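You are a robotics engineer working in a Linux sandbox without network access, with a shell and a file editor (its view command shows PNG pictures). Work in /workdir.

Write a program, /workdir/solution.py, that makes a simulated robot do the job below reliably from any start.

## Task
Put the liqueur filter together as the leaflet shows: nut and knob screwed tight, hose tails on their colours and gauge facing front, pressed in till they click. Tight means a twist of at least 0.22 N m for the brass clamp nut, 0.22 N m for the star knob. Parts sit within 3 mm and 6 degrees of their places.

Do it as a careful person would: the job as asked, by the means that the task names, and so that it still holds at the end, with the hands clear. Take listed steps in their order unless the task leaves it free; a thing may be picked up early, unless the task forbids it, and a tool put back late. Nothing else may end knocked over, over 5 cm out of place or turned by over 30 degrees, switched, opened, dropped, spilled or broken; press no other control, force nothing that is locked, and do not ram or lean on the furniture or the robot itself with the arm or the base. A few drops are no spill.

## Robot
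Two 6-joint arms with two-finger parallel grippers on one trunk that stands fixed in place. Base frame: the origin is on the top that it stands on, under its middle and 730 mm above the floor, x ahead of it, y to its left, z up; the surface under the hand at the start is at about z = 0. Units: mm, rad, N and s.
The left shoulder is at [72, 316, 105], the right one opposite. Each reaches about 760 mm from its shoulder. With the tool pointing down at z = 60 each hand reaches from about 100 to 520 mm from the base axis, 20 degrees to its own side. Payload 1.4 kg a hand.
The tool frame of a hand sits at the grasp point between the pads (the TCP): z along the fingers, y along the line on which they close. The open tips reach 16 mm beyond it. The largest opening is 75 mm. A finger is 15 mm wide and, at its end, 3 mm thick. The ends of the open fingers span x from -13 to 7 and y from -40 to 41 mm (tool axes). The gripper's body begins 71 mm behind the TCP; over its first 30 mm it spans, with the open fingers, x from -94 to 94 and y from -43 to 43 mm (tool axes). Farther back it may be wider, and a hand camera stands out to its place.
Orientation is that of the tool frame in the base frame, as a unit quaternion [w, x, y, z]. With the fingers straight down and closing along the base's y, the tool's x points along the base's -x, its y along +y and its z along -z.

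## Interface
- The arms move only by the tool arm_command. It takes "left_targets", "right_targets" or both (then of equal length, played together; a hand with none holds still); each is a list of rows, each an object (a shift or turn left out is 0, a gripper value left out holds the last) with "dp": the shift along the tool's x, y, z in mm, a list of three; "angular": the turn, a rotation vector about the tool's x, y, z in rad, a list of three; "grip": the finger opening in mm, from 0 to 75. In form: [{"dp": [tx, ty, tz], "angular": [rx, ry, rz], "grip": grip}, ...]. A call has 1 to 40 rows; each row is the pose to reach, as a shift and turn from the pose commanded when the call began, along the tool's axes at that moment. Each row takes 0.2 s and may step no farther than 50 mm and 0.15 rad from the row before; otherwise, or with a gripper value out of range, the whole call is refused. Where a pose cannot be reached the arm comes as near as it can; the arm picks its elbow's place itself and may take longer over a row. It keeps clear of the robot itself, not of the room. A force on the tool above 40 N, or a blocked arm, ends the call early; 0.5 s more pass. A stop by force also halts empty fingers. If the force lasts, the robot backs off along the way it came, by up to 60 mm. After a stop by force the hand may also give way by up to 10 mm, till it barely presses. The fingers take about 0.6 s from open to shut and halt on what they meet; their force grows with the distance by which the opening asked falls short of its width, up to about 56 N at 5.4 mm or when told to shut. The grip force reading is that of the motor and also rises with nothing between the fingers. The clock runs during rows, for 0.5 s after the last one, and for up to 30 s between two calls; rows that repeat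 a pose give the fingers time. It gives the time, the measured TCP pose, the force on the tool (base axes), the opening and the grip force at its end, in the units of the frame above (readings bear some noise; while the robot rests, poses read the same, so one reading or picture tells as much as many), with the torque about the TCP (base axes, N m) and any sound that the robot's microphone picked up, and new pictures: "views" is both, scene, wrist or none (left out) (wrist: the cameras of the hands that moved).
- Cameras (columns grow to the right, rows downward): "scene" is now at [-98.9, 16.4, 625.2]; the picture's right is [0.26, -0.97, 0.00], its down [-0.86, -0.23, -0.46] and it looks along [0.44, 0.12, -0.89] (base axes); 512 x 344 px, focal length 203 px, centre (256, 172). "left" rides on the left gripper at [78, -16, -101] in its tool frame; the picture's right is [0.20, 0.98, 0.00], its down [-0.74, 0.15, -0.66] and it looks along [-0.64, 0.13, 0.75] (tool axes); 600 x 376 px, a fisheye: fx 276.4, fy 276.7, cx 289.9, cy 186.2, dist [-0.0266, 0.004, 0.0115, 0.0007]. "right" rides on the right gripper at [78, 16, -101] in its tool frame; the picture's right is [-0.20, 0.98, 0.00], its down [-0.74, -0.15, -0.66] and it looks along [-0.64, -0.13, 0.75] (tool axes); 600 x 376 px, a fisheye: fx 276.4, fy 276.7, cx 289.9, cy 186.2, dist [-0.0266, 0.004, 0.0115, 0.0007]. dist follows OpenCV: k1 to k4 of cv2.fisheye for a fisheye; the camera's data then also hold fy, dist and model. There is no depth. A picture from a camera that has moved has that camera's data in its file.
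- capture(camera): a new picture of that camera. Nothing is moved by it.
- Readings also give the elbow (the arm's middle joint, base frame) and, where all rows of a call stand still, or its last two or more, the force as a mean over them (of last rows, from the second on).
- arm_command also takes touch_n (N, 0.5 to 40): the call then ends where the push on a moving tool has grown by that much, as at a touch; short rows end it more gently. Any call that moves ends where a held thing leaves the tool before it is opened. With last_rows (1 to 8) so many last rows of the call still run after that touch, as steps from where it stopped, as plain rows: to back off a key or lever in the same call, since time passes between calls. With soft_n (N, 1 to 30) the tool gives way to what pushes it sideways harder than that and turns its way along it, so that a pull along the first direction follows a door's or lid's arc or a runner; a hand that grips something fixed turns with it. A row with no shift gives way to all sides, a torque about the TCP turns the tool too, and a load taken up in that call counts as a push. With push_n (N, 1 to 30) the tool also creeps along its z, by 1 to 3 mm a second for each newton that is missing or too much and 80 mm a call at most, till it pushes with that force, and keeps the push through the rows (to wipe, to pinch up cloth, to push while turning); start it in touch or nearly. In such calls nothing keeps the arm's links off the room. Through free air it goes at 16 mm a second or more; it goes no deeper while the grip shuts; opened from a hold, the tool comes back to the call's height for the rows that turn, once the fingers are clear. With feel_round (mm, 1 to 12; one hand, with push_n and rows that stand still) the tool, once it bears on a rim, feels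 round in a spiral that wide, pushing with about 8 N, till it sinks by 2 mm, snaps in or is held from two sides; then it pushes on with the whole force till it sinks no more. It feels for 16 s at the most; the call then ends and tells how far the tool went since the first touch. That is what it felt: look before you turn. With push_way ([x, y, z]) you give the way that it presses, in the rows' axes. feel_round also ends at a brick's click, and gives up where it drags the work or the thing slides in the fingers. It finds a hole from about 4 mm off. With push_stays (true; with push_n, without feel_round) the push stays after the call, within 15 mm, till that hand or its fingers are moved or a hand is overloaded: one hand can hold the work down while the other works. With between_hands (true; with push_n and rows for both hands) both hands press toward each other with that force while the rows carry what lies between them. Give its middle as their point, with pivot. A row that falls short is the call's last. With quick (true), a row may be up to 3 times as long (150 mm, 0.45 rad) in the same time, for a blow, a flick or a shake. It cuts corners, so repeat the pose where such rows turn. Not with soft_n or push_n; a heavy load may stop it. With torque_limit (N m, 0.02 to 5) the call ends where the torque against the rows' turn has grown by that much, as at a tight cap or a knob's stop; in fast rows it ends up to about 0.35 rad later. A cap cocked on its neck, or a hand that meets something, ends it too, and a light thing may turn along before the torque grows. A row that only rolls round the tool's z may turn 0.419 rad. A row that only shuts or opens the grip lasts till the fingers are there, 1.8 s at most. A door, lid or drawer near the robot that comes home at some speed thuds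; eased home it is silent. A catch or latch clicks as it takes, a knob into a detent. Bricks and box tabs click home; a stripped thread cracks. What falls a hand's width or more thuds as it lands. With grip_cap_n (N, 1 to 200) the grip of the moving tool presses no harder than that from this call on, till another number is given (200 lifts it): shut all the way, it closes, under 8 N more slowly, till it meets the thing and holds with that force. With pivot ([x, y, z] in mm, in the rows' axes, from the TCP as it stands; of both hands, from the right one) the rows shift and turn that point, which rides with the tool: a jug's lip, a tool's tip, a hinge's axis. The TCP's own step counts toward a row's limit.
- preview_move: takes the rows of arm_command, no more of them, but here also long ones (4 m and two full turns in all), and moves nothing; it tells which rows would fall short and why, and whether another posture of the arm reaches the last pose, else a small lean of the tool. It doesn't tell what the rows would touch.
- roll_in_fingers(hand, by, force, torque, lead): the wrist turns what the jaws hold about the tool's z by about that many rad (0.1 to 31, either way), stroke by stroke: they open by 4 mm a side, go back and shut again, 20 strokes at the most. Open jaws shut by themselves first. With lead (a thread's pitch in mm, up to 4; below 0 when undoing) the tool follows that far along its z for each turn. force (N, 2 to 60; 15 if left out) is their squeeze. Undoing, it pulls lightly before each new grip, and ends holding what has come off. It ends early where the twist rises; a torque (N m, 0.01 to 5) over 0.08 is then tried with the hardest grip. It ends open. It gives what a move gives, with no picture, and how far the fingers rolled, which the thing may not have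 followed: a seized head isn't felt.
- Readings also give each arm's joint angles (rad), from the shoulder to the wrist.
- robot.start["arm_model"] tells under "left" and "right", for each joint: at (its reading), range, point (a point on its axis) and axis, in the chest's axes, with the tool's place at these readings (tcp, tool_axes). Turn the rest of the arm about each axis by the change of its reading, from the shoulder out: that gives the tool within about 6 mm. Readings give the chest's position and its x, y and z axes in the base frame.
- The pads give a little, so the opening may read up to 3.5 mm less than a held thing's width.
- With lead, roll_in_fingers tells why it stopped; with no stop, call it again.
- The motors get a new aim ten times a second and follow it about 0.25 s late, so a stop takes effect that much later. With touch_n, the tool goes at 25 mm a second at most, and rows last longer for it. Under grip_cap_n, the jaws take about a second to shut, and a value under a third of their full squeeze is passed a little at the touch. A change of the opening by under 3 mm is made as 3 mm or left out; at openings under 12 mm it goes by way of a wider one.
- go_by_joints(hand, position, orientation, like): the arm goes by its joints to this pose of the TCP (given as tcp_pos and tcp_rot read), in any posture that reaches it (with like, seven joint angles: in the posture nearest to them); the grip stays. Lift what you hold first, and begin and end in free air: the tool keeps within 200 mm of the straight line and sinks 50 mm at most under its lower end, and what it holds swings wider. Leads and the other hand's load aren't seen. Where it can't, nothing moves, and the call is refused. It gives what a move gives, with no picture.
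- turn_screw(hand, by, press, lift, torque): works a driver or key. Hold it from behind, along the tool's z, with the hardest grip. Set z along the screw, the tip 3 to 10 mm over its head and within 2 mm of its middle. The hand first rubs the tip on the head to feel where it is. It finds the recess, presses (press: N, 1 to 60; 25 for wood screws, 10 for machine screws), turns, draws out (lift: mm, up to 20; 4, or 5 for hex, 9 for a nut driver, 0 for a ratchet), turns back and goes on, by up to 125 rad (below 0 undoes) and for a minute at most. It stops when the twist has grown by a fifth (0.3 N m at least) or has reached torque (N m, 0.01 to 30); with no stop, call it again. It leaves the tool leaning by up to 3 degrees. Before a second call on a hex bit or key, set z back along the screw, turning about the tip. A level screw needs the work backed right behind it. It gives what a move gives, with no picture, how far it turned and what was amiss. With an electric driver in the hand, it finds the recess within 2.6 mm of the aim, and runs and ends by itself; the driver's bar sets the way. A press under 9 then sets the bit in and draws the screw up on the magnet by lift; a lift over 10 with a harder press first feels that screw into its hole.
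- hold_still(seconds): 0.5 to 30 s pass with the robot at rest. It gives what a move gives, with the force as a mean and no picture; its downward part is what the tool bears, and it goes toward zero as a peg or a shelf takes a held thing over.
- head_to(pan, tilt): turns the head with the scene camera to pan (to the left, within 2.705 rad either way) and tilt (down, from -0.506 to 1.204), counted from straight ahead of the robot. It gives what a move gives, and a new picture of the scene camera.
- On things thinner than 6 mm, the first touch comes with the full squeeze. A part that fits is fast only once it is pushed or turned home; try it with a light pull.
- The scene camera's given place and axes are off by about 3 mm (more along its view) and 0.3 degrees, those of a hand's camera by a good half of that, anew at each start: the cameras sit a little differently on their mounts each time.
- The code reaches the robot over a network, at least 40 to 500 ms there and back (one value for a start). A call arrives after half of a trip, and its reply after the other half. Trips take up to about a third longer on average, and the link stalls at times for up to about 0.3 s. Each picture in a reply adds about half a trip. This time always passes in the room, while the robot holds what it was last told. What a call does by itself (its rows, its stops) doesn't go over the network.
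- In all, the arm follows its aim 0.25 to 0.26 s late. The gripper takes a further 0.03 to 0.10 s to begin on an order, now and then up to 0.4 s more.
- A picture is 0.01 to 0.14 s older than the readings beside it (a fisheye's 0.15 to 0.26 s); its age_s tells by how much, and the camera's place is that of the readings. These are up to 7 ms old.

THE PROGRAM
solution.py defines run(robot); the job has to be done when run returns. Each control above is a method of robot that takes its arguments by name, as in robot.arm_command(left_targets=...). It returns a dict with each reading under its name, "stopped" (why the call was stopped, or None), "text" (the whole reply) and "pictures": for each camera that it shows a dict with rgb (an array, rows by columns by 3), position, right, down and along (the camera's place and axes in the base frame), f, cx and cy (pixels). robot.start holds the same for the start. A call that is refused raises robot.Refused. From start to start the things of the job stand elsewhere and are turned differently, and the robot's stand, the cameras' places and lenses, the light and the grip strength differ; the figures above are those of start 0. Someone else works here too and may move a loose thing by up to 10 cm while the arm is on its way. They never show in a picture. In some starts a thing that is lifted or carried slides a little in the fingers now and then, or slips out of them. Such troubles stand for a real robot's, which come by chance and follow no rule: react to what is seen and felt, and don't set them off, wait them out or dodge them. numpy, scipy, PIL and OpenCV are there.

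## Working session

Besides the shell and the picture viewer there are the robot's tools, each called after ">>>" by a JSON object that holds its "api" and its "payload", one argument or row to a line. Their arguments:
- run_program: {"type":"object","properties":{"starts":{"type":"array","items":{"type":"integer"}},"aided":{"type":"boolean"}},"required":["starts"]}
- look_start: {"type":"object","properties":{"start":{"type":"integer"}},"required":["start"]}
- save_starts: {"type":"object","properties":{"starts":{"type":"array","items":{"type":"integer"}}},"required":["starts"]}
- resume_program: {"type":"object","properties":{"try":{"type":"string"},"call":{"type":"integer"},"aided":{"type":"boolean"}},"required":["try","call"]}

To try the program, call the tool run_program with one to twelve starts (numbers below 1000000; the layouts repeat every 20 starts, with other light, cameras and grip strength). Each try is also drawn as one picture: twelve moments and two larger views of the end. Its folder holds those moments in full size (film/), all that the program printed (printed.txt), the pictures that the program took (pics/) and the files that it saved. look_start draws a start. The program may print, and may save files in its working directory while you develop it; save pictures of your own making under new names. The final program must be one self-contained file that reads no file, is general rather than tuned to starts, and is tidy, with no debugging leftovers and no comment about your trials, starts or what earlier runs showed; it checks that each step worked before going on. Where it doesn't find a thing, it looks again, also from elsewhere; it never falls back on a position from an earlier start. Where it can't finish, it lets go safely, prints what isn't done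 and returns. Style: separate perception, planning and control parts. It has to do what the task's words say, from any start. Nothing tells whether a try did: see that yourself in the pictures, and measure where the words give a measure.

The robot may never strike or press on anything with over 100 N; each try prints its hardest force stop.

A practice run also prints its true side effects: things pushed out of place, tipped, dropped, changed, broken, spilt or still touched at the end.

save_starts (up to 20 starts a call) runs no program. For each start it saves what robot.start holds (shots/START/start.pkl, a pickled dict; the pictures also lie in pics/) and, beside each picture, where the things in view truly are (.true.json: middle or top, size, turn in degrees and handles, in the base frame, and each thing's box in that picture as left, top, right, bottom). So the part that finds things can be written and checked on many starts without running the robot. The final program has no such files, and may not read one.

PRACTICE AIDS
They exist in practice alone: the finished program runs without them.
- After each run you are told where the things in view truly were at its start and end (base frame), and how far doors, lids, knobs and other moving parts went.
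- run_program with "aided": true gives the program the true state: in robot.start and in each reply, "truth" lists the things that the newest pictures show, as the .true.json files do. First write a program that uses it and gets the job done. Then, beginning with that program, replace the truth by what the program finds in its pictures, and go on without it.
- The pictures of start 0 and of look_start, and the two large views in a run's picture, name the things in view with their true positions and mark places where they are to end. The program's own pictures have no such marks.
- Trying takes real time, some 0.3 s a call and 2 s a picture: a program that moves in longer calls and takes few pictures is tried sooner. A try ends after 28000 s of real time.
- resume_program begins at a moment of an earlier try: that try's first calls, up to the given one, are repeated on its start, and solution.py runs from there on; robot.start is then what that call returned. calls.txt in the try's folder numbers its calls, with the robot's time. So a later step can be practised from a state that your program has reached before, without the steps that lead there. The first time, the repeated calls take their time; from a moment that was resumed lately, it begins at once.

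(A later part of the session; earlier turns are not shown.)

```bash
cd /workdir; cat src/c_vision.py
```

```text
from b_models import *
# ======================================================================================
# Perception
# ======================================================================================


CELL, SPOT_HEIGHT = 4, 20
TABLE_X, TABLE_Y = (-100, 540), (-760, 680)


@lru_cache(maxsize=None)
def table_grid(z, cell):
    x, y = np.mgrid[TABLE_X[0]:TABLE_X[1]:cell, TABLE_Y[0]:TABLE_Y[1]:cell]
    return np.stack([x, y, np.full(x.shape, z)], -1).astype(float)


def camera_pose(picture):
    axes = np.c_[picture["right"], picture["down"], picture["along"]]
    return Pose(picture["position"], Rotation.from_matrix(axes).as_matrix())


def spread(across, height, tilt, yaw):
    """How far a pose may be off, in mm and degrees."""
    return np.r_[across, across, height, np.radians([tilt, tilt, yaw])]


@dataclass
class Sighting:
    """A fitted pose, the share of its edges that were met, the share in sight, and its covariance."""

    pose: Pose
    support: float = 0.0
    share: float = 0.0
    covariance: np.ndarray = None
    score: float = 0.0


class View:
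    """A picture, the place of its camera and the known things that may hide others in it."""

    FISHEYE_RADIUS = 292

    def __init__(self, picture, pose, blockers=(), tool=None, q=None):
        self.picture, self.rgb, self.pose = picture, picture["rgb"], pose
        self.blockers, self.tool, self.q = list(blockers), tool, q
        self.focal = vec(picture["f"], picture.get("fy", picture["f"]))
        self.centre = vec(picture["cx"], picture["cy"])
        self.lens = picture.get("dist")

    def _stretch(self, angle):
        return np.polyval([*self.lens[::-1], 1], angle ** 2)

    def project(self, points):
        c = (points - self.pose.p) @ self.pose.R
        if self.lens is None:
            return c[..., :2] / np.maximum(c[..., 2:], 1e-3) * self.focal + self.centre
        radius = np.hypot(c[..., 0], c[..., 1]) + 1e-9
        angle = np.minimum(np.arctan2(radius, c[..., 2]), 1.6)
        return c[..., :2] * (angle * self._stretch(angle) / radius)[..., None] * self.focal + self.centre

    def rays(self, pixels):
        xy = (pixels - self.centre) / self.focal
        depth = np.ones(xy.shape[:-1])
        if self.lens is not None:
            angle = radius = np.linalg.norm(xy, axis=-1) + 1e-9
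            for _ in range(5):
                angle = radius / self._stretch(angle)
            depth = radius / np.tan(angle)
        return unit(np.concatenate([xy, depth[..., None]], axis=-1)) @ self.pose.R.T

    def framed(self, pixels):
        inside = (pixels > 3).all(-1) & (pixels < vec(*self.rgb.shape[1::-1]) - 4).all(-1)
        if self.lens is not None:
            inside &= np.linalg.norm(pixels - self.centre, axis=-1) < self.FISHEYE_RADIUS
        return inside

    def free_range(self, rays, grow=1.5):
        """How far rays go before they meet one of the blockers."""
        ranges = np.full(len(rays), 1e5)
        for shape, at in self.blockers:
            middle, radius = at(shape.ball[0]) - self.pose.p, shape.ball[1] + grow
            near = middle @ middle - np.maximum(rays @ middle, 0) ** 2 < radius ** 2
            if near.any():
                ranges[near] = np.minimum(ranges[near], shape.entry(at.inv(self.pose.p), rays[near] @ at.R, grow))
        return ranges

    def shows(self, points):
        shown = self.framed(self.project(points))
        rays = points[shown] - self.pose.p
        shown[shown] = self.free_range(unit(rays)) > np.linalg.norm(rays, axis=1)
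        return shown

    def at_height(self, ray, z):
        return self.pose.p + ray * (z - self.pose.p[2]) / min(ray[2], -1e-3)

    @cached_property
    def colours(self):
        """For each named colour how much every pixel has it, with the grey table as the white point."""
        rgb = cv2.GaussianBlur(self.rgb, (0, 0), 0.6).astype(np.float32)
        points = table_grid(0, 16).reshape(-1, 3)
        points = points[(points[:, 0] > 60) & (points[:, 0] < 450) & (np.abs(points[:, 1]) < 480)]
        columns, rows = self.project(points[self.shows(points)]).round().astype(int).T
        samples = rgb[rows, columns] if len(rows) > 120 else rgb[8:150:6, 80:-80:6].reshape(-1, 3)
        greys = samples[(samples.min(1) > 0.72 * samples.max(1)) & (samples.max(1) > 70)]
        grey = np.median(greys, axis=0) if len(greys) > 20 else np.full(3, 160, np.float32)
        grey = np.clip(grey, 0.9 * grey.mean(), 1.1 * grey.mean())
        hue, strength, value = cv2.split(cv2.cvtColor(rgb / grey, cv2.COLOR_RGB2HSV))

        def over(x, level, width):
            return np.clip((x - level) / width + 0.5, 0, 1)

        def hued(middle, half, least):
            near = 1 - over(np.abs(wrap(hue - middle)), half, 5)
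            return near * over(strength, least, 0.12) * over(value, 0.15, 0.1)

        pale = 1 - over(strength, 0.22, 0.1)
        white = min(1.13, 235 / float(grey.max()))
        return {"red": hued(3, 17, 0.48), "teal": hued(178, 24, 0.28), "blue": hued(222, 16, 0.42),
                "gold": hued(40, 13, 0.58), "yellow": hued(53, 10, 0.5),
                "wood": hued(33, 9, 0.24) * (1 - over(strength, 0.6, 0.1)),
                "white": pale * over(value, white, 0.16), "light": pale * over(value, 0.62, 0.15),
                "dark": (1 - over(strength, 0.38, 0.1)) * (1 - over(value, 0.6, 0.16))}

    def from_above(self, image, z, cell):
        """An image laid out on the table's grid as if all of it were at height z."""
        pixels = self.project(table_grid(z, cell)).astype(np.float32)
        return cv2.remap(image, pixels[..., 0], pixels[..., 1], cv2.INTER_LINEAR)

    @cached_property
    def sees_table(self):
        points = table_grid(SPOT_HEIGHT, CELL)
        shown = np.linalg.norm(points - self.pose.p, axis=-1) < (1100 if self.lens is None else 520)
        shown[shown] = self.shows(points[shown])
        return shown.astype(np.float32)

    def agreement(self, kind, pose):
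        """How well the picture has a part's colours inside its outline, and lacks them around it."""
        pixels = self.project(pose(kind.shape.hull))
        low, high = pixels.min(0) - 5, pixels.max(0) + 5
        pixels = low + np.mgrid[0:1:22j, 0:1:22j].reshape(2, -1).T * (high - low)
        pixels = pixels[self.framed(pixels)].round()
        if len(pixels) < 20:
            return 0.0
        rays, (columns, rows) = self.rays(pixels), pixels.astype(int).T
        solids = kind.shape.solids
        ranges = np.array([s.entry(pose.inv(self.pose.p), rays @ pose.R) for s in solids])
        met, first = np.isfinite(ranges.min(0)), ranges.argmin(0)
        clear = self.free_range(rays) > np.where(met, ranges.min(0), norm(pose.p - self.pose.p))
        scores, weights = [], []
        for i, solid in enumerate(solids):
            own = met & clear & (first == i)
            if solid.colour and own.any():
                scores.append(self.colours[solid.colour][rows[own], columns[own]].mean())
                weights.append(min(own.sum(), 25))
        around = ~met & clear
        if not scores:
            return 0.0
        spill = self.colours[kind.colours[0]][rows[around], columns[around]].mean() if around.any() else 0
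        return float(np.average(scores, weights=weights) - 0.5 * spill)

    @cached_property
    def gradients(self):
        smooth = cv2.GaussianBlur(self.rgb.astype(np.float32), (0, 0), 0.7)
        return cv2.Sobel(smooth, -1, 1, 0, scale=1 / 8), cv2.Sobel(smooth, -1, 0, 1, scale=1 / 8)

    def visible_edges(self, shape, pose):
        """The shape's edge points that are in sight, their tangents, and what share of it they are."""
        eye = pose.inv(self.pose.p)
        points, tangents = shape.edges(eye)
        if shape.solids:
            facing = shape.entry(eye, unit(points - eye), -0.25) > np.linalg.norm(points - eye, axis=1) - 1.2
            points, tangents = points[facing], tangents[facing]
        shown = self.shows(pose(points))
        return points[shown], tangents[shown], shown.sum() / max(len(shown), 1)

    def outline(self, pose, points, tangents):
        pixels = self.project(pose(points))
        along = unit(self.project(pose(points + 0.3 * tangents)) - pixels)
        return pixels, np.c_[-along[:, 1], along[:, 0]]

    def contrast(self, pixels, normals):
        """The strength of edges across the given normals, for a row of pixels per normal."""
        pixels = pixels.astype(np.float32)
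        gx, gy = (cv2.remap(g, pixels[..., 0], pixels[..., 1], cv2.INTER_LINEAR) for g in self.gradients)
        nx, ny = normals.astype(np.float32).T[:, :, None, None]
        across, along = gx * nx + gy * ny, gy * nx - gx * ny
        return np.maximum(np.linalg.norm(across, axis=-1) - 0.7 * np.linalg.norm(along, axis=-1), 0)

    def slide(self, shape, pose, reach, step=2, most=160):
        """Moves a pose across the picture to where its edges fit best. Gives the score and the pose."""
        points, tangents, _ = self.visible_edges(shape, pose)
        if len(points) < 8:
            return 0.0, pose
        some = slice(None, None, len(points) // most + 1)
        pixels, normals = self.outline(pose, points[some], tangents[some])
        shifts = np.mgrid[-reach:reach + 1:step, -reach:reach + 1:step].reshape(2, -1).T
        strength = self.contrast(pixels[:, None] + shifts, normals)
        scores = (strength / (strength + 6)).mean(0)
        middle = pixels.mean(0)
        start, end = self.rays(middle), self.rays(middle + shifts[scores.argmax()])
        distance = norm(pose(points).mean(0) - self.pose.p)
        if reach > 12:
            return scores.max(), pose.turned(swing(start, end), self.pose.p)
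        return scores.max(), pose.shifted((end - start) * distance)

    def match(self, pose, points, tangents, span):
        """For each edge point the likeliest edge in the picture within a span, with a weight."""
        pixels, normals = self.outline(pose, points, tangents)
        offsets = np.arange(-span - 0.5, span + 0.6, 0.5)
        strength = self.contrast(pixels[:, None] + offsets[:, None] * normals[:, None], normals)
        strength = cv2.GaussianBlur(strength, (3, 1), 0)
        inner = strength[:, 1:-1]
        peaks = (inner >= strength[:, :-2]) & (inner > strength[:, 2:])
        scores = peaks * inner / (inner + 10) * np.exp(-0.5 * (offsets[1:-1] / (0.6 * span)) ** 2)
        best, rows = scores.argmax(1) + 1, np.arange(len(points))
        a, b, c = (strength[rows, best + i] for i in (-1, 0, 1))
        offset = offsets[best] + 0.25 * np.clip((a - c) / np.minimum(a - 2 * b + c, -1e-6), -1, 1)
        return pixels + offset[:, None] * normals, normals, (scores.max(1) > 0) * b * b / (b * b + 12)

    def fit(self, shape, pose, sigma, spans=(5, 4, 3, 2, 2), prior=None):
        """Fits a pose to the picture's edges, searching fewer pixels around them in each round."""
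        prior, nudges = prior or pose, vec(0.1, 0.1, 0.1, 1e-3, 1e-3, 1e-3)
        for span in spans:
            points, tangents, share = self.visible_edges(shape, pose)
            if len(points) < 8:
                return Sighting(pose)
            targets, normals, weights = self.match(pose, points, tangents, span)

            def misses(trial):
                return ((self.project(trial(points)) - targets) * normals).sum(1)

            errors = misses(pose)
            slopes = np.stack([misses(pose.stepped(n)) - errors for n in np.diag(nudges)], 1) / nudges
            step, off = np.zeros(6), pose.minus(prior)
            for _ in range(5):
                trust = 2 * weights / (1 + ((errors + slopes @ step) / (0.25 * span)) ** 2)
                covariance = np.linalg.inv(slopes.T @ (slopes * trust[:, None]) + np.diag(sigma ** -2))
                step = -covariance @ (slopes.T @ (trust * errors) + off / sigma ** 2)
            pose = pose.stepped(step)
        return Sighting(pose, float((weights * (np.abs(misses(pose)) < 1)).mean()), share, covariance)

    def seek(self, shape, pose, sigma, reach=30, rolls=(0,)):
        """Fits a pose that may be far off because the camera's place is uncertain."""
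        sight = unit(pose.p - self.pose.p)
        trials = [self.slide(shape, pose.turned(spin(sight, roll), self.pose.p), reach) for roll in rolls]
        return self.fit(shape, max(trials, key=lambda trial: trial[0])[1], sigma, (7, 6, 5, 4, 3, 2, 2))


def offsets_around(radius, cell):
    half = int(radius / cell) + 1
    x, y = np.mgrid[-half:half + 1, -half:half + 1] * float(cell)
    return np.hypot(x, y), np.arctan2(y, x)


def peaks(scores, points, apart, least, near, reach, most):
    """The grid points of the highest local maxima, optionally only those near a place."""
    tops = (scores >= cv2.dilate(scores, np.ones((apart, apart), np.uint8))) & (scores > least)
    if near is not None:
        tops &= np.linalg.norm((points - near)[..., :2], axis=-1) < reach
    return points[tops][np.argsort(-scores[tops])[:most]]


def colour_spots(view, colour, radii, near=None, reach=0, most=6):
    """Sight rays to the spots that have a colour between two radii and lack it around them."""
    seen = view.sees_table
    image = view.from_above(view.colours[colour], SPOT_HEIGHT, CELL) * seen
    distance, _ = offsets_around(radii[1] + 20, CELL)

    def mean(inner, outer):
        kernel = ((distance >= inner) & (distance <= outer)).astype(np.float32)
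        kernel /= kernel.sum()
        return cv2.filter2D(image, -1, kernel) / np.maximum(cv2.filter2D(seen, -1, kernel), 0.6)

    scores = cv2.GaussianBlur(mean(*radii) - 0.8 * mean(radii[1] + 8, radii[1] + 20), (0, 0), 0.7)
    points = peaks(scores, table_grid(SPOT_HEIGHT, CELL), 7, 0.22, near, reach, most)
    return unit(points - view.pose.p)


def neck_spots(view, near=None, reach=0, most=6):
    """Sight rays to where the circles of the clear bowl's neck and shoulder may be."""
    scores = 0
    for z, radii, weight in ((110, (5.8, 13.3), 1.0), (90, (37,), 0.7)):
        image = view.from_above(view.rgb.astype(np.float32), z, 2)
        gx, gy = cv2.Sobel(image, -1, 0, 1, scale=1 / 8), cv2.Sobel(image, -1, 1, 0, scale=1 / 8)
        energy = (gx * gx + gy * gy).sum(-1) + 30
        doubled = ((gx * gx - gy * gy).sum(-1) / energy, 2 * (gx * gy).sum(-1) / energy)
        for radius in radii:
            distance, angle = offsets_around(radius + 3, 2)
            ring = np.exp(-0.5 * ((distance - radius) / 1.2) ** 2)
            for field, wave in zip(doubled, (np.cos, np.sin)):
                scores = scores + weight * cv2.filter2D(field, -1, ring * wave(2 * angle) / ring.sum())
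    points = table_grid(110, 2)
    scores *= view.framed(view.project(points)) & (np.linalg.norm(points - view.pose.p, axis=-1) < 420)
    points = peaks(scores, points, 11, 0.6, near, reach, 3 * most)
    return unit(points[view.shows(points)][:most] - view.pose.p)


def judge(view, kind, sighting):
    """Scores a sighting; zero if the edges or the colours do not bear it out."""
    colour = view.agreement(kind, sighting.pose) if kind.colours else 0.8
    good = sighting.support >= kind.support and colour >= 0.55 and sighting.share >= 0.4
    sighting.score = good * (sighting.support + colour) / 2 * (0.8 + 0.2 * sighting.share)
    return sighting


def refit(view, kind, pose, sigma, reach=6):
    """Fits a part that should be close to a given pose."""
    _, start = view.slide(kind.shape, pose, reach, 1 if reach < 8 else 2)
    return judge(view, kind, view.fit(kind.shape, start, sigma, (4, 3, 3, 2, 2), pose))


def like(part, pose):
    """The pose, for a round part without the turn about its axis that nobody can see."""
    return Pose(pose.p, swing(part.pose.axis, pose.axis) @ part.pose.R) if part.kind.round else pose


def track(view, part, pose, reach=10):
    """Fits a part that stands or lies near a pose. It counts as upright unless a tilt fits clearly better."""
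    kind = part.kind
    seen = refit(view, kind, pose, spread(5, 3, 7, 10), reach)
    if seen.pose.tilt < 14:
        level = seen.pose.turned(swing(seen.pose.axis, UP), seen.pose(kind.shape.ball[0]))
        standing = refit(view, kind, level, spread(5, 3, 0.2, 10), 3)
        seen = standing if standing.support > seen.support - 0.07 else seen
    seen.pose = like(part, seen.pose)
    return seen


def track_load(view, load):
    """Fits the part in the hand. It counts as unmoved unless a slide fits clearly better."""
    expected = view.tool @ load.pose
    seen = refit(view, load.kind, expected, spread(2.5, 2.5, 0.5, 0.8), 5)
    if seen.support < 0.85:
        slid = refit(view, load.kind, expected, spread(8, 8, 12, 12), 16)
        seen = slid if slid.support > seen.support + 0.1 else seen
    return seen


def find_parts(view, kind, near=None, reach=130):
    """All parts of a kind that a picture shows, the surest first."""
    most = kind.count + 3
    if near is not None and kind.colours:
        near = view.at_height(unit(near - view.pose.p), SPOT_HEIGHT)
    rays = [ray for colour in kind.colours for ray in colour_spots(view, colour, kind.radii, near, reach, most)]
    found = []
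    for ray in rays if kind.colours else neck_spots(view, near, reach):
        guesses = []
        for rest in kind.rests:
            middle = rest(UP * kind.middle)
            guesses.append(rest.shifted(view.at_height(ray, middle[2]) - middle))
        if kind.colours:
            matches = np.array([view.agreement(kind, guess) for guess in guesses])
            guesses = [guesses[i] for i in np.argsort(-matches)[:18] if matches[i] > 0.3]
        scale = view.focal[0] / norm(view.at_height(ray, SPOT_HEIGHT) - view.pose.p)
        slid = sorted((view.slide(kind.shape, guess, int(2 + 3 * scale), 1 + int(scale)) for guess in guesses),
                      key=lambda trial: -trial[0])
        sigma = spread(8, 4, 6 if len(kind.rests) < 5 else 12, 12)
        spans = (5, 4, 3, 3, 2, 2) if scale > 1 else (3, 2, 2, 2)
        fits = [judge(view, kind, view.fit(kind.shape, pose, sigma, spans)) for _, pose in slid[:4]]
        found += sorted(fits, key=lambda fit: -fit.score)[:1]
    return [fit for fit in sorted(found, key=lambda fit: -fit.score) if fit.score > 0]


def find_base(view):
    """The level base that best fits a picture, looked for at pairs of a bluish and a yellowish ring."""
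    light = np.log(view.rgb.astype(np.float32) + 20)
    blueness = view.from_above(light[..., 2] - light[..., :2].mean(-1), DECK, 3)
    distance, _ = offsets_around(24, 3)
    ring, around = (distance > 6) & (distance < 14), (distance > 18) & (distance < 24)
    rings = cv2.filter2D(blueness, -1, ring / ring.sum() - around / around.sum())
    points = table_grid(DECK, 3)
    rings *= view.framed(view.project(points))
    span = PORTS["yellow tail"] - PORTS["blue tail"]
    trials = []
    for blue in peaks(rings, points, 7, 0.03, None, 0, 80):
        for yellow in peaks(-rings, points, 7, 0.03, blue, norm(span) + 12, 30):
            if norm(yellow - blue) > norm(span) - 12:
                R = spin(UP, heading(yellow - blue))
                trials.append(view.slide(BASE, Pose((blue + yellow) / 2 - R @ (PORTS["blue tail"] + span / 2), R), 1, 1))
    trials.sort(key=lambda trial: -trial[0])
    fits = [view.fit(BASE, Pose(flat(pose.p), pose.R), spread(10, 0.2, 0.1, 8), (4, 3, 2, 2)) for _, pose in trials[:5]]
    best = max(fits, key=lambda fit: fit.support, default=None)
    return best if best and best.support > 0.55 else None


def camera_mount(hand, given, views):
    """The camera's true place on the gripper, from the outline of the open fingers."""
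    fingers = Shape().add(hand_shape(hand, 75).points, hand_shape(hand, 75).tangents)
    steps = []
    for view in views:
        bare = View(view.picture, given)
        _, start = bare.slide(fingers, Pose(), 8, 1)
        steps.append(bare.fit(fingers, start, spread(5, 5, 0.15, 0.15), prior=Pose()).pose.minus(Pose()))
    return Pose().stepped(np.median(steps, axis=0)).inv @ given


def arm_errors(arms, sightings, base):
    """Each arm's joint offsets and shift with which all sightings (arm, view, sighting) agree.

    The wrist joints may be off by several degrees, but in front of the shoulder the tool's
    position reads nearly right, which ties the shift to the offsets.
    """
    weights = []
    for _, view, seen in sightings:
        lever = np.eye(6)
        lever[:3, 3:] = np.cross(np.eye(3), seen.pose.p - view.tool.p).T
        covariance = 6 * seen.covariance + lever @ np.diag(spread(0.9, 1.1, 0.22, 0.22) ** 2) @ lever.T
        weights.append(np.linalg.inv(np.linalg.cholesky(covariance)))
    homes = [Pose(arm.model.foot + vec(336, 0, 122), DOWN) for arm in arms]
    postures = [arm.model.solve(home) for arm, home in zip(arms, homes)]
    sigma = np.r_[4, 4, 0.35, np.tile([0.005, 0.006, 0.007, 0.05, 0.05, 0.05, 2, 2, 2], len(arms))]

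    def unpack(x):
        errors = []
        for arm, home, q, own in zip(arms, homes, postures, x[3:].reshape(-1, 9)):
            errors.append((own[:6], own[6:] + home.p - arm.model.pose(q + own[:6] * [0, 0, 0, 1, 1, 1]).p))
        return errors, Pose(base.p + vec(x[0], x[1], 0), spin(UP, x[2]) @ base.R)

    def misfit(x):
        errors, standing = unpack(x)
        rows = [x / sigma]
        for (arm, view, seen), weight in zip(sightings, weights):
            offset, shift = errors[arms.index(arm)]
            tool = arm.model.pose(view.q - arm.offset + offset).shifted(shift)
            miss = weight @ (tool @ view.tool.inv @ seen.pose).minus(standing)
            rows.append(miss / (1 + miss @ miss / 16) ** 0.35)
        return np.concatenate(rows)

    return unpack(least_squares(misfit, np.zeros(len(sigma)), x_scale=sigma).x)
```

```bash
cd /workdir; cat src/d_planning.py
```

```text
from c_vision import *
# ======================================================================================
# Planning
# ======================================================================================


class Trouble(Exception):
    """A step did not work out as planned."""


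class World:
    """What is known of the table: the base, the parts that are not in a hand, and the boards."""

    def __init__(self):
        self.base, self.parts, self.boards, self.rack = None, [], [], None
        self.wall = -430.0

    def things(self, without=None):
        things = [(part.kind.shape, part.pose) for part in self.parts if part is not without]
        return things + ([(BASE, self.base)] if self.base else [])

    def floor(self, points):
        """The height of the table or the board under each point."""
        heights = np.zeros(len(points))
        for shape, pose in self.boards:
            heights[shape.distance(pose.inv(points * [1, 1, 0] + UP * 4)) < 3] = BOARD_TOP
        return heights


def hand_turn(azimuth, pitch):
    """The tool's axes with level jaws and the fingers leaning toward the azimuth by the pitch."""
    return spin(UP, azimuth) @ spin(EY, -pitch) @ DOWN


def radial_pose(arm, azimuth, reach, height, pitch):
    return Pose(arm.chain.foot + spin(UP, azimuth) @ vec(reach, 0, height), hand_turn(azimuth, pitch))


def straight(arm, start, goal, spare=-0.02):
    """Joint waypoints for a straight move, or None if a part of it is out of reach."""
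    step = goal.minus(start)
    count = int(max(norm(step[:3]) / 12, norm(step[3:]) / 0.06)) + 1
    path = [arm.chain.solve(start.stepped(step * (i + 1) / count)) for i in range(count)]
    return None if any(q is None or arm.room(q) < spare for q in path) else path


def raised(arm, q, height):
    """The posture lifted to a height; the fingers lean outward where the wrist can bend no further."""
    pose = arm.chain.pose(q)
    if pose.p[2] >= height:
        return q
    for inward in range(0, 200, 20):
        place = pose.p + UP * (height - pose.p[2]) - unit(flat(pose.p) - arm.chain.foot) * inward
        lifted = arm.chain.solve(Pose(place, pose.R))
        if lifted is not None:
            return np.clip(lifted, arm.chain.low + arm.offset + 0.03, arm.chain.high + arm.offset - 0.03)
    return q


def beads(a, b, radius, count):
    """A row of spheres (x, y, z, radius) that stands for a link."""
    return np.c_[np.linspace(a, b, count), np.full(count, radius)]


def link_spheres(tool, joints):
    """Spheres for an arm's stand and upper arm, and for the rest of it."""
    lower = [beads(joints[0] * [1, 1, 0.3], joints[1], 52, 3), beads(joints[1], joints[2], 36, 7)]
    upper = [beads(joints[2], joints[3], 36, 7), beads(tool((-55, 0, -240)), tool((-44, 0, -80)), 58, 4),
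             beads(tool((75, 0, -110)), tool((0, 0, -25)), 40, 3)]
    return np.vstack(lower), np.vstack(upper)


HEAD_POST = np.vstack([beads(vec(0, 0, 0), vec(0, 0, 20), 50, 2), beads(vec(0, 0, 40), vec(-90, 0, 640), 32, 16)])
PLATE = Shape().block(36, 100, 0, 10)
PLATES = [(PLATE, Pose((60, y, 0))) for y in (300, -300)]


class Space:
    """Tells how much room one arm has, with its load, among the things and the rest of the robot."""

    FREE, TRAVEL_HEIGHT, BACK = 18.0, 55.0, 470.0

    def __init__(self, world, arm, without=None):
        self.world, self.arm = world, arm
        things = world.things(without) + PLATES + ([world.rack] if world.rack else [])
        self.points = np.vstack([pose(shape.skin) for shape, pose in things])
        self.tree = cKDTree(self.points)
        self.spheres = np.vstack([HEAD_POST, *link_spheres(*arm.other.chain.frames(arm.other.q)[:2])])
        self.back = max([self.BACK] + [part.pose.p[0] + 45 for part in world.parts])

    def self_gap(self, q, width, load=None):
        """The least clearance from the rest of the robot and from the room's walls."""
        tool, joints, _ = self.arm.chain.frames(q)
        body = hand_body(self.arm.hand, round(width))
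        lower, upper = link_spheres(tool, joints)
        spheres, links, hull = np.vstack([self.spheres, lower[:-2]]), np.vstack([lower[3:], upper[:7]]), tool(body.hull)
        apart = np.linalg.norm(links[:, None, :3] - self.spheres[:, :3], axis=-1) - self.spheres[:, 3] - links[:, 3:]
        gaps = [body.distance(tool.inv(spheres[:, :3])) - spheres[:, 3], apart,
                links[:, 1] - links[:, 3] - self.world.wall, hull[:, 1] - self.world.wall,
                self.back + 0.5 * hull[:, 2] - hull[:, 0], tool(body.bulk)[:, 2] - 24]
        if load:
            gaps.append(load.kind.shape.distance((tool @ load.pose).inv(spheres[:, :3])) - spheres[:, 3])
        return min(gap.min() for gap in gaps)

    def gap(self, q, width, load=None):
        """The least clearance in a posture, up to 30 mm."""
        tool = self.arm.chain.pose(q)
        near = self.points[self.tree.query_ball_point(tool((-10, 0, -70)), 165, return_sorted=False)]
        gap = min(self.self_gap(q, width, load), hand_body(self.arm.hand, round(width)).gap(tool.inv(near)))
        if load:
            held, shape = tool @ load.pose, load.kind.shape
            near = self.points[self.tree.query_ball_point(held(shape.ball[0]), shape.ball[1] + 30)]
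            gap = min(gap, shape.gap(held.inv(near)))
        return gap

    def over_floor(self, tool, width):
        """How far the fingers are above the table or the board."""
        hull = tool(hand_body(self.arm.hand, round(width)).hull)
        return (hull[:, 2] - self.world.floor(hull)).min()

    def lowest(self, q, width, load):
        tool = self.arm.chain.pose(q)
        points = tool(hand_body(self.arm.hand, round(width)).hull)
        points = np.vstack([points, (tool @ load.pose)(load.kind.shape.hull)]) if load else points
        return tool.p, points[:, 2].min()

    def stations(self, q, width, load):
        """Postures through which the arm may get away from one, or get to it."""
        arm, pose = self.arm, self.arm.chain.pose(q)
        stations = [raised(arm, q, height) for height in (90, 140, 190, 240, 300) if height > pose.p[2] + 15]
        if self.gap(q, width, load) < self.FREE + 5:
            side = unit(flat(pose.R[:, 0]))
            ways = (-pose.axis * 50, UP * 30, UP * 60, side * 45 + UP * 8, -side * 45 + UP * 8)
            exits = [e for e in (arm.joints(pose.shifted(way)) for way in ways) if e is not None]
            stations += exits + [raised(arm, e, 230) for e in exits]
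        azimuth = heading(pose.p - arm.chain.foot)
        tucks = [arm.joints(radial_pose(arm, azimuth, *rest)) for rest in ((250, 215, 22), (270, 310, 48))]
        return stations + [tuck for tuck in tucks if tuck is not None]

    def route(self, start, goal, width, load=None):
        """The postures between which the arm gets safely to the goal by turning its joints evenly."""
        nodes = np.array([start, goal] + self.stations(start, width, load) + self.stations(goal, width, load))
        ends = [(self.gap(q, width, load), *self.lowest(q, width, load)) for q in (start, goal)]

        @lru_cache(maxsize=None)
        def passable(a, b):
            count = int(lengths[a, b] / 14) + 2
            for i in np.argsort(np.arange(count + 1) * 0.618 % 1)[::-1]:
                q = nodes[a] + (nodes[b] - nodes[a]) * i / count
                place, low = self.lowest(q, width, load)
                need = min([self.FREE] + [gap - 1.5 + 0.25 * max(norm(place - p) - 40, 0) for gap, p, _ in ends])
                level = min([self.TRAVEL_HEIGHT] + [z - 2 + norm(flat(place - p)) * 0.7 for _, p, z in ends])
                if low < level or self.gap(q, width, load) < need:
                    return False
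            return True

        lengths = np.linalg.norm((nodes[:, None] - nodes) * [350, 300, 300, 220, 170, 110], axis=-1)
        costs = lengths + 25
        while True:
            total, before = dijkstra(costs, indices=1, return_predecessors=True)
            if not np.isfinite(total[0]):
                raise Trouble("there is no free way for the arm")
            order = [0]
            while order[-1] != 1:
                order.append(before[order[-1]])
            blocked = next((leg for leg in zip(order, order[1:]) if not passable(*leg)), None)
            if blocked is None:
                return nodes[order]
            costs[blocked] = costs[blocked[::-1]] = np.inf


def shortfall(value, enough):
    return max(0.0, 1 - value / enough) ** 2


def posture_cost(arm, q):
    """Favours postures away from the joints' ends and with little roll."""
    return 2 * shortfall(arm.room(q), 0.15) + 0.12 * (q[5] ** 2 + 2 * (q[4] - np.pi / 2) ** 2)


PAD_POINT = vec(1.5, 0, 11)


@dataclass(eq=False)
class Grasp:
    """The tool's pose in a part's frame. Grasps of one family differ only by a turn about its axis."""

    tool: Pose
    width: float
    opening: float
    family: tuple
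    cost: float = 0.0


@lru_cache(maxsize=None)
def grasps(kind):
    """All the ways to take a part between the pads."""

    def make(point, azimuth, pitch, width, opening, family, cost=0.0):
        R = hand_turn(azimuth, pitch)
        return Grasp(Pose(point - R @ PAD_POINT, R), width, opening, (pitch, *family), cost + (pitch / 60) ** 2)

    around, pitches = range(0, 360, 15), (-40, -30, -20, -10, 0, 10, 20, 28, 35, 42, 48)
    if kind is GAUGE:
        rim = [make(UP * 34, az, p, 44.7, 64, (az,)) for az in (90, 270) for p in (-48, *pitches, 55, -90, 70, 90)]
        return rim + [make(UP * 34, az, p, 18, 40, (az,), 1) for az in (0, 180) for p in range(-180, 180, 15)]
    if kind is SEAL:
        return [make(spin(UP, az + side) @ vec(37.6, 0, 7.5), az, p, 7.7, 26, (side,))
                for az in around for side in (90, -90) for p in pitches]
    heights, width, opening = {DISC: ((8.5,), 57.6, 75), PAD: ((3, 8), 58, 75), NUT: ((9,), 36.9, 58),
                               KNOB: ((11,), 37, 60), BOWL: ((95,), 26.6, 52)}.get(kind, ((9,), 24, 44))
    if kind in (BLUE, YELLOW):
        pitches = (-90, -48, *pitches, 55, 70, 90)
    return [make(UP * z, az, p, width, opening, (z,), 0.5 * i)
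            for i, z in enumerate(heights) for az in around for p in pitches]


def centred(held, grasp):
    """A part's pose in the tool frame once the closing pads have centred and squared it."""
    meant = grasp.tool.inv
    return Pose(held.p * [1, 0, 1] + meant.p * EY, meant.R)


APPROACH = 62.0


def pick_cost(space, pose, grasp):
    """What speaks against taking a part at a pose with a grasp; infinite if it cannot be done."""
    arm, tool = space.arm, pose @ grasp.tool
    if tool.axis[2] > -0.55 or abs(tool.R[2, 1]) > 0.3 or space.over_floor(tool, grasp.opening) < 0.6:
        return np.inf
    postures = []
    for shift in (0 * UP, -tool.axis * APPROACH, UP * 25):
        postures.append(arm.joints(tool.shifted(shift), 0.04))
        if postures[-1] is None:
            return np.inf
    gap = min(space.gap(q, grasp.opening) for q in (postures[0], (postures[0] + postures[1]) / 2, postures[1]))
    if gap < 2:
        return np.inf
    lean = between(tool.axis, -UP)
    return (grasp.cost + max(posture_cost(arm, q) for q in postures) + 5 * shortfall(gap, 10)
            + 4 * tool.R[2, 1] ** 2 * 10 + 0.02 * max(lean - 35, 0))


@dataclass
class Goal:
    """Where a part is to go: the poses that will do, the length of the straight way down to them,
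    and how far above them it may be let go."""

    poses: list
    entry: float
    drop: float = 0.0
    press: bool = False


@dataclass
class Placing:
    seat: Pose
    release: float
    cost: float


def placing(space, held, opening, goal):
    """The best way to bring a part, held at a pose in the tool frame, to its goal; or None."""
    arm, options = space.arm, []
    for seat in goal.poses:
        tool = seat @ held.inv
        postures = [arm.joints(tool.shifted(UP * z), 0.04) for z in (goal.entry, goal.drop)]
        if postures[0] is not None and postures[1] is not None:
            options.append((max(posture_cost(arm, q) for q in postures), seat, tool, postures[0]))
    best = None
    for cost, seat, tool, above in sorted(options, key=lambda option: option[0]):
        if best and cost > best.cost:
            break
        release, least = None, space.gap(above, opening)
        for z in np.linspace(goal.drop, 0, int(goal.drop / 4) + 1):
            q = arm.joints(tool.shifted(UP * z))
            gap = -1 if q is None or space.over_floor(tool.shifted(UP * z), opening) < 0.5 else space.gap(q, opening)
            if gap < 2.5:
                break
            release, least = z, least if goal.drop else min(least, gap)
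        if release is not None and least > 2.5:
            cost += release / 25 + 3 * shortfall(least, 10)
            if best is None or cost < best.cost:
                best = Placing(seat, release, cost)
                if goal.drop:
                    break
    return best


def best_transfer(space, part, goal, shunned=()):
    """The cheapest grasp with which an arm can both take a part and bring it to its goal."""
    costs = [(pick_cost(space, part.pose, grasp), grasp) for grasp in grasps(part.kind) if grasp not in shunned]
    emptied, placings, best = Space(space.world, space.arm, part), {}, (np.inf, None)
    for cost, grasp in sorted(costs, key=lambda option: option[0]):
        if cost >= best[0]:
            break
        if grasp.family not in placings:
            placings[grasp.family] = placing(emptied, grasp.tool.inv, grasp.width + 10, goal)
        if placings[grasp.family] and cost + placings[grasp.family].cost < best[0]:
            best = cost + placings[grasp.family].cost, grasp
    return best


STACK = (DISC, PAD, DISC, PAD, DISC, PAD, DISC)
STACK_HEIGHTS = BOSS_TOP + np.r_[0, np.cumsum([10 if kind is DISC else 4 for kind in STACK])]
BOWL_SEAT, KNOB_SEAT = DECK + 5, DECK + 110


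def rod_goal(base, height, drop):
    """The goal of a part that goes down over the rod."""
    poses = [base @ pose for pose in upright(height, range(0, 360, 15))]
    return Goal(poses, ROD_TOP + 9 - height, drop)


def footprint_gap(world, base):
    """How far the base's foot would be from everything else on the table."""
    others = [(part.kind.shape, part.pose) for part in world.parts if not part.mounted] + world.boards + PLATES
    points = np.vstack([pose(shape.points) for shape, pose in others] + [circle(50)])
    return np.linalg.norm(np.maximum(np.abs(base.inv(points)[:, :2]) - (115, 65), 0), axis=1).min()


def spot_cost(arms, base):
    """What speaks against assembling the filter with the base at a pose."""
    def outside(value, low, high):
        return max(low - value, value - high, 0) / 20

    near, far = sorted(norm(base.p - arm.chain.foot) for arm in arms)
    ports = [min(outside(norm(flat(base(port)) - arm.chain.foot), 210, 350) for arm in arms) for port in PORTS.values()]
    return outside(near, 245, 295) ** 2 + 0.03 * outside(far, 0, 420) ** 2 + sum(cost ** 2 for cost in ports) / 2


def base_spot(world, arms):
    """The next stop on a free way to the best spot for the base, and how much better that spot is."""
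    start = world.base
    least = min(18.0, footprint_gap(world, start) - 1)

    @lru_cache(maxsize=None)
    def clear(x, y):
        return footprint_gap(world, start.shifted((x, y, 0))) >= least

    def passable(a, b):
        return all(clear(*np.round(point / 5) * 5) for point in np.linspace(a, b, int(norm(b - a) / 10) + 2))

    shifts = np.mgrid[-280:60:10, -200:201:10].reshape(2, -1).T.astype(float)
    costs = [spot_cost(arms, start.shifted((*shift, 0))) + norm(shift) / 200 for shift in shifts]
    for shift in shifts[np.argsort(costs)]:
        if clear(*shift):
            for corner in (shift, shift * [1, 0], shift * [0.7, 0], shift * [0, 1]):
                if passable(0 * shift, corner) and passable(corner, shift):
                    stop = corner if norm(corner) > 20 else shift
                    return start.p + (*stop, 0), spot_cost(arms, start) - spot_cost(arms, start.shifted((*shift, 0)))
    return start.p, 0.0


def sleeve_hold(spot, R):
    """The tool's pose that has the base's sleeve deep between the pads."""
    return Pose(spot + UP * 84 - R @ vec(-4, 0, -6), R)


def haul_grip(world, arms, spot):
    """The arm and the tool's axes for sliding the base to a spot, with the pull along the pads."""
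    options, way = [], unit(spot - world.base.p)
    for arm in arms:
        space = Space(world, arm)
        for azimuth in range(-120, 121, 10):
            R = hand_turn(azimuth, 46)
            tools = [sleeve_hold(p, R) for p in (world.base.p, (world.base.p + spot) / 2, spot + way * 35)]
            postures = [arm.joints(tool, 0.2) for tool in (tools[0].shifted(-R[:, 2] * 80), *tools)]
            if all(q is not None for q in postures) and min(space.gap(q, 50) for q in postures[:2]) > 3:
                cost = max(posture_cost(arm, q) for q in postures) + (R[:, 1] @ way) ** 2
                options.append((cost + 4 * shortfall(min(space.self_gap(q, 16) for q in postures), 25), arm, R))
    if not options:
        raise Trouble("the base is out of reach")
    return min(options, key=lambda option: option[0])[1:]
```

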